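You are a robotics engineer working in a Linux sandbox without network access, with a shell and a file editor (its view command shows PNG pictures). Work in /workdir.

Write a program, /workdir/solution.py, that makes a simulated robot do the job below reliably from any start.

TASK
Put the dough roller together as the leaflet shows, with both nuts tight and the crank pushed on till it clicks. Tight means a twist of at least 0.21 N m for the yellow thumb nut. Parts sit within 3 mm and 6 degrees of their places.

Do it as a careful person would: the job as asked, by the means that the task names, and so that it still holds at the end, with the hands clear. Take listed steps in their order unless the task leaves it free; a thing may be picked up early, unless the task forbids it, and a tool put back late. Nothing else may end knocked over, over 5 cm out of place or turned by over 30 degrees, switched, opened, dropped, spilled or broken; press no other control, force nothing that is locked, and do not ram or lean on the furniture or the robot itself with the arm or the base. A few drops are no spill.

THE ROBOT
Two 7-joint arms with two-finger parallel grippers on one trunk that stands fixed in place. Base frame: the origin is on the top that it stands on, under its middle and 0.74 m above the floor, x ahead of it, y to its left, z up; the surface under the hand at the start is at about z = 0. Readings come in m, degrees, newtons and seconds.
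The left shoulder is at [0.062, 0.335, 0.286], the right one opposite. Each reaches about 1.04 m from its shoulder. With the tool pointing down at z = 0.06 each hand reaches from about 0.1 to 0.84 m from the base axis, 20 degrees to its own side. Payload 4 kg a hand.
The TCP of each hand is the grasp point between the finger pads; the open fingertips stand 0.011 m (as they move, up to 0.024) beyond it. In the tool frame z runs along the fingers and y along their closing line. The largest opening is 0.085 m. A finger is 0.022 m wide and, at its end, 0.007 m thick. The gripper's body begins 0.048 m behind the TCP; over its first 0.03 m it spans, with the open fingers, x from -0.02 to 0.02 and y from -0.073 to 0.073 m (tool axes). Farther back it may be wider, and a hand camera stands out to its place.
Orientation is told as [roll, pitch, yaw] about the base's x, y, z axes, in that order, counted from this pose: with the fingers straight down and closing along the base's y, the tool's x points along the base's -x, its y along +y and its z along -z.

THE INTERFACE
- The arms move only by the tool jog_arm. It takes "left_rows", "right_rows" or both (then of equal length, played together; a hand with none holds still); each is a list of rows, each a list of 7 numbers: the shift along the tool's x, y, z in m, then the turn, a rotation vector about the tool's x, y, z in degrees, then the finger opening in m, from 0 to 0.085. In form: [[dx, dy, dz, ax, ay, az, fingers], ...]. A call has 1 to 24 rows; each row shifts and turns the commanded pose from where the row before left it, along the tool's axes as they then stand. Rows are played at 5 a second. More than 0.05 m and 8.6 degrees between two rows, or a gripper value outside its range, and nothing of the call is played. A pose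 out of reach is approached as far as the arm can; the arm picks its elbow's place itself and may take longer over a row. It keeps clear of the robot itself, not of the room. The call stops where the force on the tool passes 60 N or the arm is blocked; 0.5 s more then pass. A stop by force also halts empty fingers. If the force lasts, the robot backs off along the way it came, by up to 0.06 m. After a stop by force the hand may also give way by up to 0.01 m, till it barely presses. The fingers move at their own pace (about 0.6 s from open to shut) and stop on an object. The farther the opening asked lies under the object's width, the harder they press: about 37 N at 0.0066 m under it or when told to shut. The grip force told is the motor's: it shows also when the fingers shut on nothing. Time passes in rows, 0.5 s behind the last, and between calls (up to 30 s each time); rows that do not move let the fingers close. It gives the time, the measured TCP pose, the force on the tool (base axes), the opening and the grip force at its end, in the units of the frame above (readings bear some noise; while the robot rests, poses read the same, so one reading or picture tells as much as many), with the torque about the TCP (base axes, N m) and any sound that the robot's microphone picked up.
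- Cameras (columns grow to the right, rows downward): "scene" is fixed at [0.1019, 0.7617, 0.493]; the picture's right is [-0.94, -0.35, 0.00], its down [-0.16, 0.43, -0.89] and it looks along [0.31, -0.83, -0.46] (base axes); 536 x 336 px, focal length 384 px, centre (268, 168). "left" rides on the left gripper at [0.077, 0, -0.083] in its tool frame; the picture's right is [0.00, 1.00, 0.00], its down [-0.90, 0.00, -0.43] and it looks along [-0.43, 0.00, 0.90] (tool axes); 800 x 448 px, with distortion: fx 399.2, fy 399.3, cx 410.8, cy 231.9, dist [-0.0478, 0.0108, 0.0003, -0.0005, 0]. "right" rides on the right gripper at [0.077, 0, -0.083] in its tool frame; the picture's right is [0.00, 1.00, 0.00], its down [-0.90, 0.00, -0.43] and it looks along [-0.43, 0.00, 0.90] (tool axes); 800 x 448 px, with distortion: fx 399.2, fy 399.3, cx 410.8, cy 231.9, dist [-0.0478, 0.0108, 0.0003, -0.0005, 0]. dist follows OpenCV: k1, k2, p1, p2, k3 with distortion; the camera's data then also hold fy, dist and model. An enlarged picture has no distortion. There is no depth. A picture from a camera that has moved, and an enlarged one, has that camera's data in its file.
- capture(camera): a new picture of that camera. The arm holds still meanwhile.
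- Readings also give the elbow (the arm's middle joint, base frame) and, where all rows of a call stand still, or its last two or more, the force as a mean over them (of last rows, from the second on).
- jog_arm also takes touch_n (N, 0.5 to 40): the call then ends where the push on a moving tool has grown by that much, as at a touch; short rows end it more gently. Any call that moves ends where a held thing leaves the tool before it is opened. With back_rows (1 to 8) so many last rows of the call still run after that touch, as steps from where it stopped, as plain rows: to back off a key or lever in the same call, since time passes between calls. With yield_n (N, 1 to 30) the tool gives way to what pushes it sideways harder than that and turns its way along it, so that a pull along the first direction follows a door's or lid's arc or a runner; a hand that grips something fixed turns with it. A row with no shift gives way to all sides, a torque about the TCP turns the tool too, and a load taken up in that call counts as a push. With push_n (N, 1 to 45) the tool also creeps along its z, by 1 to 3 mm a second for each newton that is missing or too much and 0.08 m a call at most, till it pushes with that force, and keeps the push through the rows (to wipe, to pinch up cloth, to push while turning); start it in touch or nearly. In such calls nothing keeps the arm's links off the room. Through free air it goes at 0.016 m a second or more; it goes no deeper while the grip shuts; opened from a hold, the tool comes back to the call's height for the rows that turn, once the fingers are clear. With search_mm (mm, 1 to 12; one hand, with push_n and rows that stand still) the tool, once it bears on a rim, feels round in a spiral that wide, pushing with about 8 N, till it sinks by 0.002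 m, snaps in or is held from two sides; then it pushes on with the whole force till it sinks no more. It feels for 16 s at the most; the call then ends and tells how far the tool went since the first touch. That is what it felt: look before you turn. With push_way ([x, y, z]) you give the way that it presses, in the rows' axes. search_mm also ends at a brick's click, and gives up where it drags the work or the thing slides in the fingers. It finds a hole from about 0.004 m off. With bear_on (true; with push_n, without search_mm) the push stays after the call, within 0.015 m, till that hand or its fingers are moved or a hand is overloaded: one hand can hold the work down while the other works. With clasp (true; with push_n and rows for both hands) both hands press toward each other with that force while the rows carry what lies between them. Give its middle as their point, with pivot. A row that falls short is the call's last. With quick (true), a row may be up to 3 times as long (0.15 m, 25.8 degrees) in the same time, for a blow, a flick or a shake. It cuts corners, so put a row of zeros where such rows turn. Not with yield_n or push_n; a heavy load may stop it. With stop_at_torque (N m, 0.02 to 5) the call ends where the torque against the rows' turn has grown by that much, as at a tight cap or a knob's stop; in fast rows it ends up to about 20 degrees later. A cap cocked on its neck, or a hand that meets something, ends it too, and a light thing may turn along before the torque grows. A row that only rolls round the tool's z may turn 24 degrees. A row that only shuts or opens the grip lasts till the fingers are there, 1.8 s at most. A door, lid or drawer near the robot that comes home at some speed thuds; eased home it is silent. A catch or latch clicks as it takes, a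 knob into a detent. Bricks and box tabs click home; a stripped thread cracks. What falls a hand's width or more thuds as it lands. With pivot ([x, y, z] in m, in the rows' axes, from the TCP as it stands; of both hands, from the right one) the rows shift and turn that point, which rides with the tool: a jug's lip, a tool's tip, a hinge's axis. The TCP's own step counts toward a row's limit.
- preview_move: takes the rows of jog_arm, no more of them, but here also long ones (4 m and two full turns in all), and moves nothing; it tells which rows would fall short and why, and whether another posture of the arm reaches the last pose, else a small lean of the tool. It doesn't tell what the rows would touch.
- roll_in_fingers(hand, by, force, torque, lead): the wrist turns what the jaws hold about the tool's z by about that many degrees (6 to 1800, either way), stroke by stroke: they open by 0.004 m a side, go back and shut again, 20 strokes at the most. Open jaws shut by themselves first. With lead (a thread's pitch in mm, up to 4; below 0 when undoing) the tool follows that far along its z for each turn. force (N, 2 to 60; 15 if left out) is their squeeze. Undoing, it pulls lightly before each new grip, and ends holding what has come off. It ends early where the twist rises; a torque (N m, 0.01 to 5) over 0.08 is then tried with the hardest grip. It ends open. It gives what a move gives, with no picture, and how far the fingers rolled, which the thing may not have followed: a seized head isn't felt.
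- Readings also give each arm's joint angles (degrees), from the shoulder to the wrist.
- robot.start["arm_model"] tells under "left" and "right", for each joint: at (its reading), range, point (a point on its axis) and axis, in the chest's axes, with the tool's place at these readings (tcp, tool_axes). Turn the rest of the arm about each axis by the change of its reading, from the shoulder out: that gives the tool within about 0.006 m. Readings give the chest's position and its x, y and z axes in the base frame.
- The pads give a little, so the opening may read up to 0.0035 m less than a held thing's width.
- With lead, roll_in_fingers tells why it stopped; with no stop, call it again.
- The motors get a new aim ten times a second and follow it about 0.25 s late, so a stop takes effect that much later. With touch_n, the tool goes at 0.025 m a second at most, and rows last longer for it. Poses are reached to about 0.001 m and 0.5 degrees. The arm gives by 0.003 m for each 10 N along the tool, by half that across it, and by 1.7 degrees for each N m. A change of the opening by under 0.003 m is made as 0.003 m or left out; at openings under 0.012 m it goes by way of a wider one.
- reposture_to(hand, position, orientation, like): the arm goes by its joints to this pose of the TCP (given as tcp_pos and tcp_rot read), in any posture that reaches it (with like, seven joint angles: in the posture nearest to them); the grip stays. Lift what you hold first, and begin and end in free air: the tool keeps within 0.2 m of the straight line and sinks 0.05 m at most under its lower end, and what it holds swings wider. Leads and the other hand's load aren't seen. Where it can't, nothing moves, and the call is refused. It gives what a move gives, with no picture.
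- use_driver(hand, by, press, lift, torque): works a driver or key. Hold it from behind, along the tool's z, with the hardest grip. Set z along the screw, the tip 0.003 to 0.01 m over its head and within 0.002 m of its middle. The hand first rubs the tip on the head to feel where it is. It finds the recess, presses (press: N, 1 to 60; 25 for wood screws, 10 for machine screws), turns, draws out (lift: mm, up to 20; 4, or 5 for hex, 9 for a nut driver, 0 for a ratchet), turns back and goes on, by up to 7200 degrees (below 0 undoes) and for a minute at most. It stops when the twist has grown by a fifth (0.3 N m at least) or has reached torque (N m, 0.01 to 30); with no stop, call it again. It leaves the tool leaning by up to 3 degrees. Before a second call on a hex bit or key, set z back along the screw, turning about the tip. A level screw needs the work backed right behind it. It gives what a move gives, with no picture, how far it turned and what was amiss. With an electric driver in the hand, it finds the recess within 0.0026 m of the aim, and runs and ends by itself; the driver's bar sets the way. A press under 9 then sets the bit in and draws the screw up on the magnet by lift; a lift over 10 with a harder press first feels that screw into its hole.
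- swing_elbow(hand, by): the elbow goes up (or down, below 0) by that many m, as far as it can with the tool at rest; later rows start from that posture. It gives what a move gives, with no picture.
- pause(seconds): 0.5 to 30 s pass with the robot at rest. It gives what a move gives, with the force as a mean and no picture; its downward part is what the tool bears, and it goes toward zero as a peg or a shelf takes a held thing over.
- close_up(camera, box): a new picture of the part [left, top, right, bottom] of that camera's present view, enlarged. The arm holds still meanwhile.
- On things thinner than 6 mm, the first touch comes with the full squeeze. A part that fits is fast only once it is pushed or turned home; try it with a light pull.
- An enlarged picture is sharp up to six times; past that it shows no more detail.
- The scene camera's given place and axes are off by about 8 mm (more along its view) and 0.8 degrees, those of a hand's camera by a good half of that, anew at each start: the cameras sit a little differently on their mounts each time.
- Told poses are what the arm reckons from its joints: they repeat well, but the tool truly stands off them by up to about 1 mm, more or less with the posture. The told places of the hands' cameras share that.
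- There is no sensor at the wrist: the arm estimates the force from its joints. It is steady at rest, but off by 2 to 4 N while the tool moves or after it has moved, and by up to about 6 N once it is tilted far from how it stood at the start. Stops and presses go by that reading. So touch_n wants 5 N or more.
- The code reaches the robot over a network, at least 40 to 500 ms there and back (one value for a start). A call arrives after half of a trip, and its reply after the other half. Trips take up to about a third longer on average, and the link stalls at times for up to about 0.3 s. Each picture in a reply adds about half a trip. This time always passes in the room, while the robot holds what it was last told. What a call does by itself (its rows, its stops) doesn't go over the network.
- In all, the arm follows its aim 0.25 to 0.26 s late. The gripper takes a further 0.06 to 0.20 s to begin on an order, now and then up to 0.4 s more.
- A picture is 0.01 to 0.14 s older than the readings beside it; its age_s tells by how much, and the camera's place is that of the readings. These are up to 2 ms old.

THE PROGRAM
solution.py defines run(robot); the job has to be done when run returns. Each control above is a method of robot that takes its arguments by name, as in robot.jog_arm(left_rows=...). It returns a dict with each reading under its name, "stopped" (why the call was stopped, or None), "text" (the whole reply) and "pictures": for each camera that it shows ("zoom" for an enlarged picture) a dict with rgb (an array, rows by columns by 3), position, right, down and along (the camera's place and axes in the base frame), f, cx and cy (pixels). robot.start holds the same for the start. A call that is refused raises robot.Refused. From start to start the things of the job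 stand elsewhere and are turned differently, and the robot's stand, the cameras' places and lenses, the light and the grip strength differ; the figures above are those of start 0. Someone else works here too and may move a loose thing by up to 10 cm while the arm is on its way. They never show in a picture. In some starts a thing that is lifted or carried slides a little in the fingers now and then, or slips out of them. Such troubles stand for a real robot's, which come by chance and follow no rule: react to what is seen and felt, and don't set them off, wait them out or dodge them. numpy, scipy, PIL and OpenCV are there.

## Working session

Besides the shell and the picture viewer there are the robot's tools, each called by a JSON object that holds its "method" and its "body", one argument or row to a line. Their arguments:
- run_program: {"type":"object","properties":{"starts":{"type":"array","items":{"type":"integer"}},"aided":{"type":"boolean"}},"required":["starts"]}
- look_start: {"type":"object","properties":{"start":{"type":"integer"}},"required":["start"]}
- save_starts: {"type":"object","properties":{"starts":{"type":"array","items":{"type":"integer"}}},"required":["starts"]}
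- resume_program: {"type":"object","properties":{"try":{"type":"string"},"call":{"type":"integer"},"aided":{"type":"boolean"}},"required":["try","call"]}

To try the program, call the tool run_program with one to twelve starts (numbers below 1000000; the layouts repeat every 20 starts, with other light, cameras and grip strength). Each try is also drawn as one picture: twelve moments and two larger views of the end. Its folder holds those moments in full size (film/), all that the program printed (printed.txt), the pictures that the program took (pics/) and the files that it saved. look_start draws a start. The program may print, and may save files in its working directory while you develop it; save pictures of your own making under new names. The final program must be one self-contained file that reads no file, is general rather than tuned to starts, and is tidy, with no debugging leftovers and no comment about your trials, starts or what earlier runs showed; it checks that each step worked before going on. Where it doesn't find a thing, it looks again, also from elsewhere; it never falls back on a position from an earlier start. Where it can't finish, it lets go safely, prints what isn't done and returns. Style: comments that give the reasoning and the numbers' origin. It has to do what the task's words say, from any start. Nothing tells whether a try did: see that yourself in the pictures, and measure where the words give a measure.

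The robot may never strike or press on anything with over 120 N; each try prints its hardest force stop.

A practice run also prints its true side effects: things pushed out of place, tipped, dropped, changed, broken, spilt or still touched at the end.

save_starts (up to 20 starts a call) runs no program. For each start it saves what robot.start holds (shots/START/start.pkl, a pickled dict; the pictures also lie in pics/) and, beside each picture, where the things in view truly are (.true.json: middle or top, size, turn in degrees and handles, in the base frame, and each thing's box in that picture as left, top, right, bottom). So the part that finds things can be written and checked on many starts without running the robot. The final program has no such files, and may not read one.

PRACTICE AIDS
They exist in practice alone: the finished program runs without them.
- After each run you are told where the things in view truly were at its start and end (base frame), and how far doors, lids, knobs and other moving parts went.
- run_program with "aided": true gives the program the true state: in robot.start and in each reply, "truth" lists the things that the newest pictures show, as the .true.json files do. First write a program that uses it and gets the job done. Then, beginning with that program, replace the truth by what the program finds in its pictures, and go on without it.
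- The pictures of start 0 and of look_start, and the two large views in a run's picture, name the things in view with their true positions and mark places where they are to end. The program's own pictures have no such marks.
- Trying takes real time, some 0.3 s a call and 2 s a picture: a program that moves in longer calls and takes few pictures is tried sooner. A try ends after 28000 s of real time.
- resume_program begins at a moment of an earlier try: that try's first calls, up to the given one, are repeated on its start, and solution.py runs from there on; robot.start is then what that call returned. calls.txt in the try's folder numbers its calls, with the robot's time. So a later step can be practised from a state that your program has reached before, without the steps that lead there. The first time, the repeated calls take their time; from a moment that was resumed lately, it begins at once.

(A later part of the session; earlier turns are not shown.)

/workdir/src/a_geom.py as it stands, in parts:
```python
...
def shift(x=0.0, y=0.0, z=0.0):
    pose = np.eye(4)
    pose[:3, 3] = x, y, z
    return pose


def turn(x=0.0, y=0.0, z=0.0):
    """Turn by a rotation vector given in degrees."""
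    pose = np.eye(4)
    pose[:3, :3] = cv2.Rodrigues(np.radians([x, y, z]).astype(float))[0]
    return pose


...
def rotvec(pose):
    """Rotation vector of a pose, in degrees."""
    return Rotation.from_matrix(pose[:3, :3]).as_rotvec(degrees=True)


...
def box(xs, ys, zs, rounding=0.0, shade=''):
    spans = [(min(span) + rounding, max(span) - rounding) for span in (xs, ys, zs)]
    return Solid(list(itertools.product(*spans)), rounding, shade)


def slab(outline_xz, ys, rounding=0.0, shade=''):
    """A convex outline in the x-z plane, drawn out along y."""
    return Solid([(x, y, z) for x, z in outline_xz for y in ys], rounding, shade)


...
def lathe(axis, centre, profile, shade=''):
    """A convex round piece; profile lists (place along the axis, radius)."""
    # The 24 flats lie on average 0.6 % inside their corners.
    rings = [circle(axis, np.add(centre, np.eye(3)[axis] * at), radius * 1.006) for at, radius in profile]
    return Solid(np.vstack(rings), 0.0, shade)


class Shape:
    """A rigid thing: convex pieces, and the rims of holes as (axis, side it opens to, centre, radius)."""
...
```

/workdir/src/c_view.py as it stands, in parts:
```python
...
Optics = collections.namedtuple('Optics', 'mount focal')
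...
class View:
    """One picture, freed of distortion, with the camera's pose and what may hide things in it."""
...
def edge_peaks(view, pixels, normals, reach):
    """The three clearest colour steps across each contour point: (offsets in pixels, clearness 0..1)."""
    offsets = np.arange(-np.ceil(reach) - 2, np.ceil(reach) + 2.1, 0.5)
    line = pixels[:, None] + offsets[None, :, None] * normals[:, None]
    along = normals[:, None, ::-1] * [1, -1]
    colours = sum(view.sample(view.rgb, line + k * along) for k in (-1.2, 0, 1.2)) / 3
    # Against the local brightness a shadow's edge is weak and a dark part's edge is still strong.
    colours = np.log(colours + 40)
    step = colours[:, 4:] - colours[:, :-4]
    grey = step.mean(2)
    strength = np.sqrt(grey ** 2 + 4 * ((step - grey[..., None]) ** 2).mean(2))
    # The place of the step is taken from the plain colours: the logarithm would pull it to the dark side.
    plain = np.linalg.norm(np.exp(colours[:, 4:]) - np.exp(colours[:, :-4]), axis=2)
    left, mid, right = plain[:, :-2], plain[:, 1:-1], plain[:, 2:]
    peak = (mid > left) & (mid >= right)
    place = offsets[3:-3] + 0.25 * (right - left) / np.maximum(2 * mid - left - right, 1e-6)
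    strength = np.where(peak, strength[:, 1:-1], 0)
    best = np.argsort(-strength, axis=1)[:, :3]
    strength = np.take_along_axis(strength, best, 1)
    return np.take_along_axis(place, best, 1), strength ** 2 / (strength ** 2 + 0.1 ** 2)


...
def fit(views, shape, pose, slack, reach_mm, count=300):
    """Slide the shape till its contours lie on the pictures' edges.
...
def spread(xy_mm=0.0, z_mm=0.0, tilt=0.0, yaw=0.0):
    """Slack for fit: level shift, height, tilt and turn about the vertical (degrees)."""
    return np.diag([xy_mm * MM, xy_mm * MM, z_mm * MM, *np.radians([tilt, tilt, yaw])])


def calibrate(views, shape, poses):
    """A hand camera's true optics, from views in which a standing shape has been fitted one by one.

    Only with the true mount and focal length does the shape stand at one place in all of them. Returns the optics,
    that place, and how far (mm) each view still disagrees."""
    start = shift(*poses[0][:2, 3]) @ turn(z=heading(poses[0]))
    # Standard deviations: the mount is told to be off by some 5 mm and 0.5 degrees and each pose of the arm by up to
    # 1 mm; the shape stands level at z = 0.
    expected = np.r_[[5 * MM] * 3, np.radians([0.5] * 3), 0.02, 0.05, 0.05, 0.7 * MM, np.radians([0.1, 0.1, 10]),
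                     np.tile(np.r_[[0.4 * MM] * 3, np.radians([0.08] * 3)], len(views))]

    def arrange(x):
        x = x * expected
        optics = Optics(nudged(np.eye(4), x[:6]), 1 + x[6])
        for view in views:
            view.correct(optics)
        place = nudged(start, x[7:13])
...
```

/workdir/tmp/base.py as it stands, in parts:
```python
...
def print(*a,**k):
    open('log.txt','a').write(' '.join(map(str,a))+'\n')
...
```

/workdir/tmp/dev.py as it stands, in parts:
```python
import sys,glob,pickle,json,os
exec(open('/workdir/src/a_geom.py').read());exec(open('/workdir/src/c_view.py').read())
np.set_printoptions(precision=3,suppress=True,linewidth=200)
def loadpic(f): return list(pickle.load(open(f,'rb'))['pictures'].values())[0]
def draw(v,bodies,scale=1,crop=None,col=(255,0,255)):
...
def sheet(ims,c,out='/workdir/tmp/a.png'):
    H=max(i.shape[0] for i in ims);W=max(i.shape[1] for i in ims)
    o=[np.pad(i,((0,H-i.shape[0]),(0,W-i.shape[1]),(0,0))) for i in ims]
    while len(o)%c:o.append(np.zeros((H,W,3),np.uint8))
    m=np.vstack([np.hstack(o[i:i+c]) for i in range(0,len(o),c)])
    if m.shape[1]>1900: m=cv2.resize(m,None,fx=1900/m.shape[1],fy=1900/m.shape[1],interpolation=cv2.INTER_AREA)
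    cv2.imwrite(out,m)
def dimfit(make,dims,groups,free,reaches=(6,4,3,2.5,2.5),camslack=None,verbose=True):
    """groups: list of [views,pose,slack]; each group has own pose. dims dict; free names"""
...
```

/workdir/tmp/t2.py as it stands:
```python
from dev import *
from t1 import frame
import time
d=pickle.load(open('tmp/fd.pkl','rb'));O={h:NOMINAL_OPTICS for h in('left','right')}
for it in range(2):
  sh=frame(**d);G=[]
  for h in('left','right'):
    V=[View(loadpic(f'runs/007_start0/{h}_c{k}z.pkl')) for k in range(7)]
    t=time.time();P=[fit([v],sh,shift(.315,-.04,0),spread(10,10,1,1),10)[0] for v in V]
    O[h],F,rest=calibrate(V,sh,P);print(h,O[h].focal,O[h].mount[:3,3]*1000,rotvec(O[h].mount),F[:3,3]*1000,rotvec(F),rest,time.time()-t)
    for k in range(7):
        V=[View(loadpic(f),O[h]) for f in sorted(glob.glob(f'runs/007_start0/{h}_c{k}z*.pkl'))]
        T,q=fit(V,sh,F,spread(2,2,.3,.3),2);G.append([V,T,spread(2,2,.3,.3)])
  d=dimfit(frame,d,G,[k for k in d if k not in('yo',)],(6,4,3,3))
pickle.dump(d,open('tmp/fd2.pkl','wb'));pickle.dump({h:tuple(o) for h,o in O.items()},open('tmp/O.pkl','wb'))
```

View /workdir/tmp/a.png

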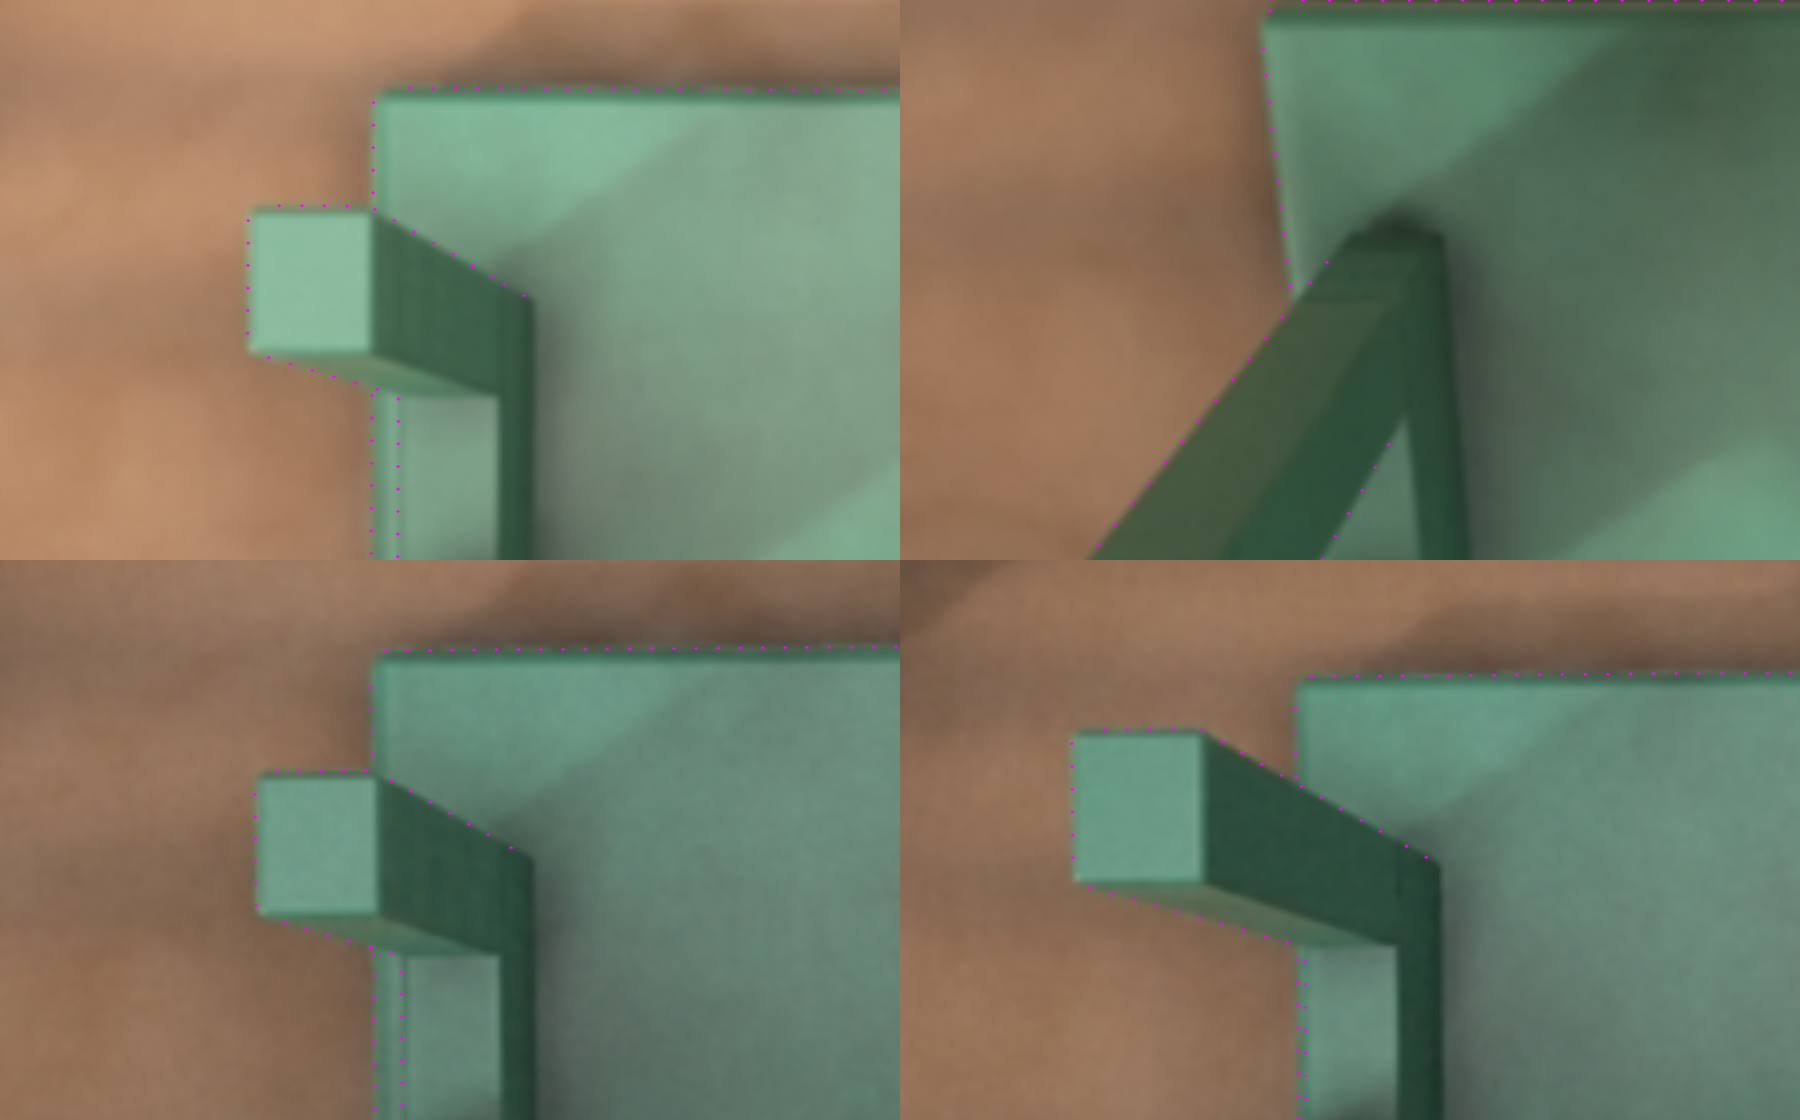

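```bash
cd /workdir; python3 - <<'E'
s=open('src/c_view.py').read()
a=s.index("    # Against the local brightness");b=s.index("    left, mid, right")
s=s[:a]+'''
    def size_of_step(values):
        # Hue counts three times as much as brightness: shadows and rounded rims change only the latter.
        step = values[:, 4:] - values[:, :-4]
        grey = step.mean(2)
        return np.sqrt(grey ** 2 + 9 * ((step - grey[..., None]) ** 2).mean(2))

    # In logarithms a dark part's edge is as clear as a light one's, but they would pull its place to the dark side.
    strength, plain = size_of_step(np.log(colours + 40)), size_of_step(colours)
'''+s[b:]
open('src/c_view.py','w').write(s)
E
sed -i "s/^d=pickle.load(open('tmp\/fd.pkl','rb'));/d=pickle.load(open('tmp\/fd.pkl','rb'));d.update(hx=80,hy=92,br=1.5);/; s/not in('yo',)/not in('hy','br')/" tmp/t2.py; sed -i "s/0.02, 0.05, 0.05, 0.7/0.005, 0.05, 0.05, 0.7/" src/c_view.py; python3 tmp/t2.py | cut -c1-700 | tail -3
cat > tmp/t4.py <<'E'
from dev import *
O={h:Optics(*o) for h,o in pickle.load(open('tmp/O.pkl','rb')).items()}
def block(h=27,top=1,bot=0,w=18,t=11.5,ti=7.6,c=13,ch=2,cc=2,nw=8,nd=6,nb=3,bw=7,bd=6):
    S=[]
    for half,ys,k in((w,(ti,t),ch),(w,(-ti,-t),ch),(c,(-ti,ti),cc)):
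        for s in(1,-1):
            x0=max(nw if top else 0,bw if bot else 0)
            o=[(half,k),(half,h-k),(half-k,h),(half-k,0)]
            o+=[(nw,h),(nb,h-nd)] if top else [(0,h)]
            o+=[(bw,0),(nb,bd)] if bot else [(0,0)]
            S.append(slab([(s*x,z) for x,z in o],ys))
        if top or bot:S.append(box((-nb,nb),ys,(bd if bot else 0,h-nd if top else h)))
    return Shape(S)
def plate(hx=31,hy=87,t=5,px=22,py=76,hr=4.7,gx=6,gy=28,gh=29,gr=1.5):
    return Shape([box((-hx,hx),(-hy,hy),(0,t),0,'steel'),box((-gx,gx),(-gy,gy),(t-1.5,gh),gr,'dark')],[(2,1,(-s*px,s*py,t),hr) for s in(1,-1)])
def feed(hx=34,hy=62,t=5,wt=5,wh=26,wx=28,px=-19,py=40.5,hr=4.7):
    return Shape([box((-hx,hx),(-hy,hy),(0,t))]+[box((-hx,wx),(s*hy,s*(hy-wt)),(t-1,wh),.5) for s in(1,-1)],[(2,1,(px,s*py,t),hr) for s in(1,-1)])
def nut(r=14.5,z0=7,h=18,r2=9,hr=4.2):
    return Shape([lathe(2,(0,0,0),[(z0,r),(h,r)]),lathe(2,(0,0,0),[(0,r2),(z0,r2)])],[(2,1,(0,0,h),hr)])
def crank(r=12,L=25,a0=-20,aw=7,az=57,arm=50,gr=12,g1=-70,gc=5,gr2=8,br=6):
    return Shape([lathe(1,(0,0,0),[(0,r),(-L,r)],'steel'),box((-aw,aw),(a0,-L),(0,-az),.5,'steel'),lathe(1,(0,0,-arm),[(-L,gr2),(-L-gc,gr),(g1+gc,gr),(g1,gr2)],'dark')],[(1,1,(0,0,0),br)])
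def steel(R=19.6,L=63,c=2,r=6,e0=89,e1=-119,c0=-100,c1=-104,cr=8.5,tr=5.5,tc=3,tt=3.5):
    return Shape([lathe(1,(0,0,0),[(-L,R-c),(-L+c,R),(L-c,R),(L,R-c)]),lathe(1,(0,0,0),[(L,r),(e0,r)]),lathe(1,(0,0,0),[(-L,r),(c0,r)]),lathe(1,(0,0,0),[(c0,cr),(c1,cr)]),lathe(1,(0,0,0),[(c1,tr),(e1+tc,tr),(e1,tt)])])
def wood(R=19.6,L=63,c=2,r=6,e0=89):
    return Shape([lathe(1,(0,0,0),[(-L,R-c),(-L+c,R),(L-c,R),(L,R-c)],'wood'),lathe(1,(0,0,0),[(L,r),(e0,r)]),lathe(1,(0,0,0),[(-L,r),(-e0,r)])])
import inspect
def go(n,h,make,T,over={},fixed=(),reaches=(14,10,8,6,4,4)):
    d={k:p.default for k,p in inspect.signature(make).parameters.items()};d.update(over);sh=make(**d)
    V=[View(loadpic(f),O[h]) for f in sorted(glob.glob(f'runs/007_start0/{n}_?*.pkl'))]
    T,q=fit(V,sh,T,spread(3,.5,0.3,3),4)
    G=[[[v for v in V if np.linalg.norm(v.told[:3,3]-u.told[:3,3])<.01],T,spread(.1,.1,0.05,.1)] for i,u in enumerate(V) if i==0 or np.linalg.norm(V[i-1].told[:3,3]-u.told[:3,3])>.01]
    for g in G:g[1],_=fit(g[0],sh,T,spread(.7,.7,.05,.2),1.5)
    print(n,T[:3,3]*1000,rotvec(T))
    d=dimfit(make,d,G,[k for k in d if k not in fixed],reaches);sh=make(**d)
    return [draw(g[0][0],[(sh,g[1])],crop=470) for g in G]
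if __name__=='__main__':
    ims=go('white','right',block,shift(.141,-.175)@turn(z=110),{},('top','bot','bw','bd'))
    ims+=go('red','left',block,shift(.195,.188)@turn(z=-46),dict(h=43,bot=1),('top','bot'))
    ims+=go('blue','left',block,shift(.274,.334)@turn(z=117),dict(h=29,top=0,bot=1),('top','bot','nw','nd'))
    ims+=go('nut','right',nut,shift(.491,-.495))
    sheet(ims,4)
    ims=go('plate','right',plate,shift(.298,-.367)@turn(z=100))
    ims+=go('feed','right',feed,shift(.469,-.094)@turn(z=-25))
    ims+=go('crank','right',crank,shift(.556,-.252,.012)@turn(z=-9)@shift(-.025,.035)@turn(y=-90))
    ims+=go('rest','left',steel,shift(.403,.21,.034)@turn(z=13)@shift(0,.015))
    go('rest','left',wood,shift(.478,.242,.034)@turn(z=13))
    sheet(ims,4,'tmp/b.png')
E
python3 tmp/t4.py
```

```text
left 1.004436567781387 [ 0.759 -1.798 -5.176] [-0.472 -0.341 -0.318] [314.859 -41.011   1.062] [-0.057  0.034  0.072] [0.207 0.305 0.515 0.411 0.358 0.491 0.036] 0.5625252723693848
right 1.0041776603169499 [ -1.53   -1.837 -13.417] [-0.085  0.395  0.508] [314.57  -39.749   1.508] [-0.004  0.071  0.133] [0.295 0.709 0.566 0.509 0.6   0.127 0.855] 0.6441917419433594
{'hx': (80.04, 0.02), 'bh': (11.71, 0.06), 'top': (147.79, 0.04), 'st': (166.0, 0.06), 'sill': (47.25, 0.08), 'bt': (87.36, 0.04), 'bb': (75.34, 0.05), 'pt': (93.47, 0.09), 'pr': (4.0, 0.02), 'ptr': (2.42, 0.11), 'pc': (2.12, 0.13), 'xs': (20.12, 0.02), 'yi': (68.53, 0.03), 'yo': (82.55, 0.03), 'gap': (13.61, 0.01), 'out': (29.68, 0.01), 'tr': (2.85, 0.06), 'tc': (2.61, 0.09), 'px': (-60.38, 0.03), 'py': (40.28, 0.03), 'bx0': (-70.32, 0.03), 'bx1': (-52.38, 0.03), 'bx2': (-22.15, 0.03), 'byi': (34.25, 0.02), 'byo': (46.15, 0.02), 'r': (1.23, 0.05), 'sr': (3.98, 0.01)} q [0.84 0.71 0.75 0.73 0.78 0.75 0.72 0.74 0.72 0.78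 0.84 0.88 0.64 0.74 0.71 0.73 0.67 0.69 0.69 0.86 0.77 0.75 0.77 0.81 0.
white [ 141.027 -175.035   -0.248] [  0.03   -0.122 110.004]
{'h': (26.72, 0.06), 'w': (18.18, 0.02), 't': (11.79, 0.01), 'ti': (7.8, 0.03), 'c': (12.96, 0.02), 'ch': (2.0, 0.07), 'cc': (1.86, 0.08), 'nw': (8.44, 0.14), 'nd': (6.52, 0.09), 'nb': (3.39, 0.16)} q [0.89 0.82 0.85]
red [194.46  187.504  -1.088] [ -0.024   0.308 -45.239]
{'h': (42.88, 0.08), 'w': (18.08, 0.02), 't': (11.78, 0.01), 'ti': (7.83, 0.03), 'c': (12.96, 0.02), 'ch': (1.81, 0.08), 'cc': (1.86, 0.08), 'nw': (8.14, 0.09), 'nd': (6.56, 0.11), 'nb': (3.79, 0.15), 'bw': (8.48, 0.18), 'bd': (6.33, 0.12)} q [0.85 0.81 0.79]
blue [274.049 334.003  -0.419] [  0.261   0.246 116.981]
{'h': (29.12, 0.06), 'w': (18.1, 0.02), 't': (11.77, 0.01), 'ti': (8.06, 0.03), 'c': (12.93, 0.02), 'ch': (1.86, 0.07), 'cc': (1.88, 0.07), 'nb': (3.56, 0.18), 'bw': (8.52, 0.16), 'bd': (6.44, 0.1)} q [0.87 0.81 0.79]
nut [ 491.196 -495.294   -0.668] [-0.002 -0.028 -0.72 ]
{'r': (14.47, 0.01), 'z0': (7.16, 0.05), 'h': (18.14, 0.04), 'r2': (9.05, 0.04), 'hr': (4.41, 0.01)} q [0.53 0.48 0.5 ]
plate [ 297.896 -367.189    1.774] [  0.456  -0.287 100.453]
{'hx': (31.51, 0.02), 'hy': (88.3, 0.05), 't': (0.4, 0.09), 'px': (21.89, 0.05), 'py': (76.21, 0.05), 'hr': (4.97, 0.03), 'gx': (7.1, 0.04), 'gy': (28.54, 0.15), 'gh': (23.12, 0.3), 'gr': (4.27, 0.45)} q [0.94 0.94 0.94]
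feed [468.797 -94.07    0.102] [  0.033   0.18  -24.597]
{'hx': (34.06, 0.02), 'hy': (62.19, 0.04), 't': (5.71, 0.08), 'wt': (5.81, 0.07), 'wh': (25.81, 0.1), 'wx': (28.08, 0.06), 'px': (-18.11, 0.04), 'py': (40.1, 0.04), 'hr': (4.86, 0.03)} q [0.92 0.83 0.65]
crank [ 535.753 -212.571   11.458] [ -6.255 -89.707  -6.665]
{'r': (12.09, 0.02), 'L': (25.44, 0.04), 'a0': (-19.54, 0.05), 'aw': (6.55, 0.06), 'az': (55.62, 0.08), 'arm': (49.66, 0.05), 'gr': (11.61, 0.02), 'g1': (-71.64, 0.06), 'gc': (6.07, 0.16), 'gr2': (8.89, 0.08), 'br': (8.24, 0.04)} q [0.45 0.56 0.58]
rest [400.184 223.     33.015] [ 0.082 -0.012 13.135]
{'R': (20.07, 0.01), 'L': (62.42, 0.04), 'c': (2.1, 0.05), 'r': (6.02, 0.01), 'e0': (88.96, 0.04), 'e1': (-119.39, 0.11), 'c0': (-99.89, 0.09), 'c1': (-104.53, 0.08), 'cr': (9.07, 0.05), 'tr': (6.03, 0.03), 'tc': (2.83, 0.15), 'tt': (4.04, 0.15)} q [0.65 0.43 0.72 0.64 0.35 0.66 0.59 0.36 0.59]
rest [478.829 241.351  33.202] [ 0.178 -0.017 13.171]
{'R': (20.16, 0.01), 'L': (62.26, 0.04), 'c': (2.1, 0.09), 'r': (5.97, 0.02), 'e0': (89.05, 0.05)} q [0.72 0.76 0.69]
```

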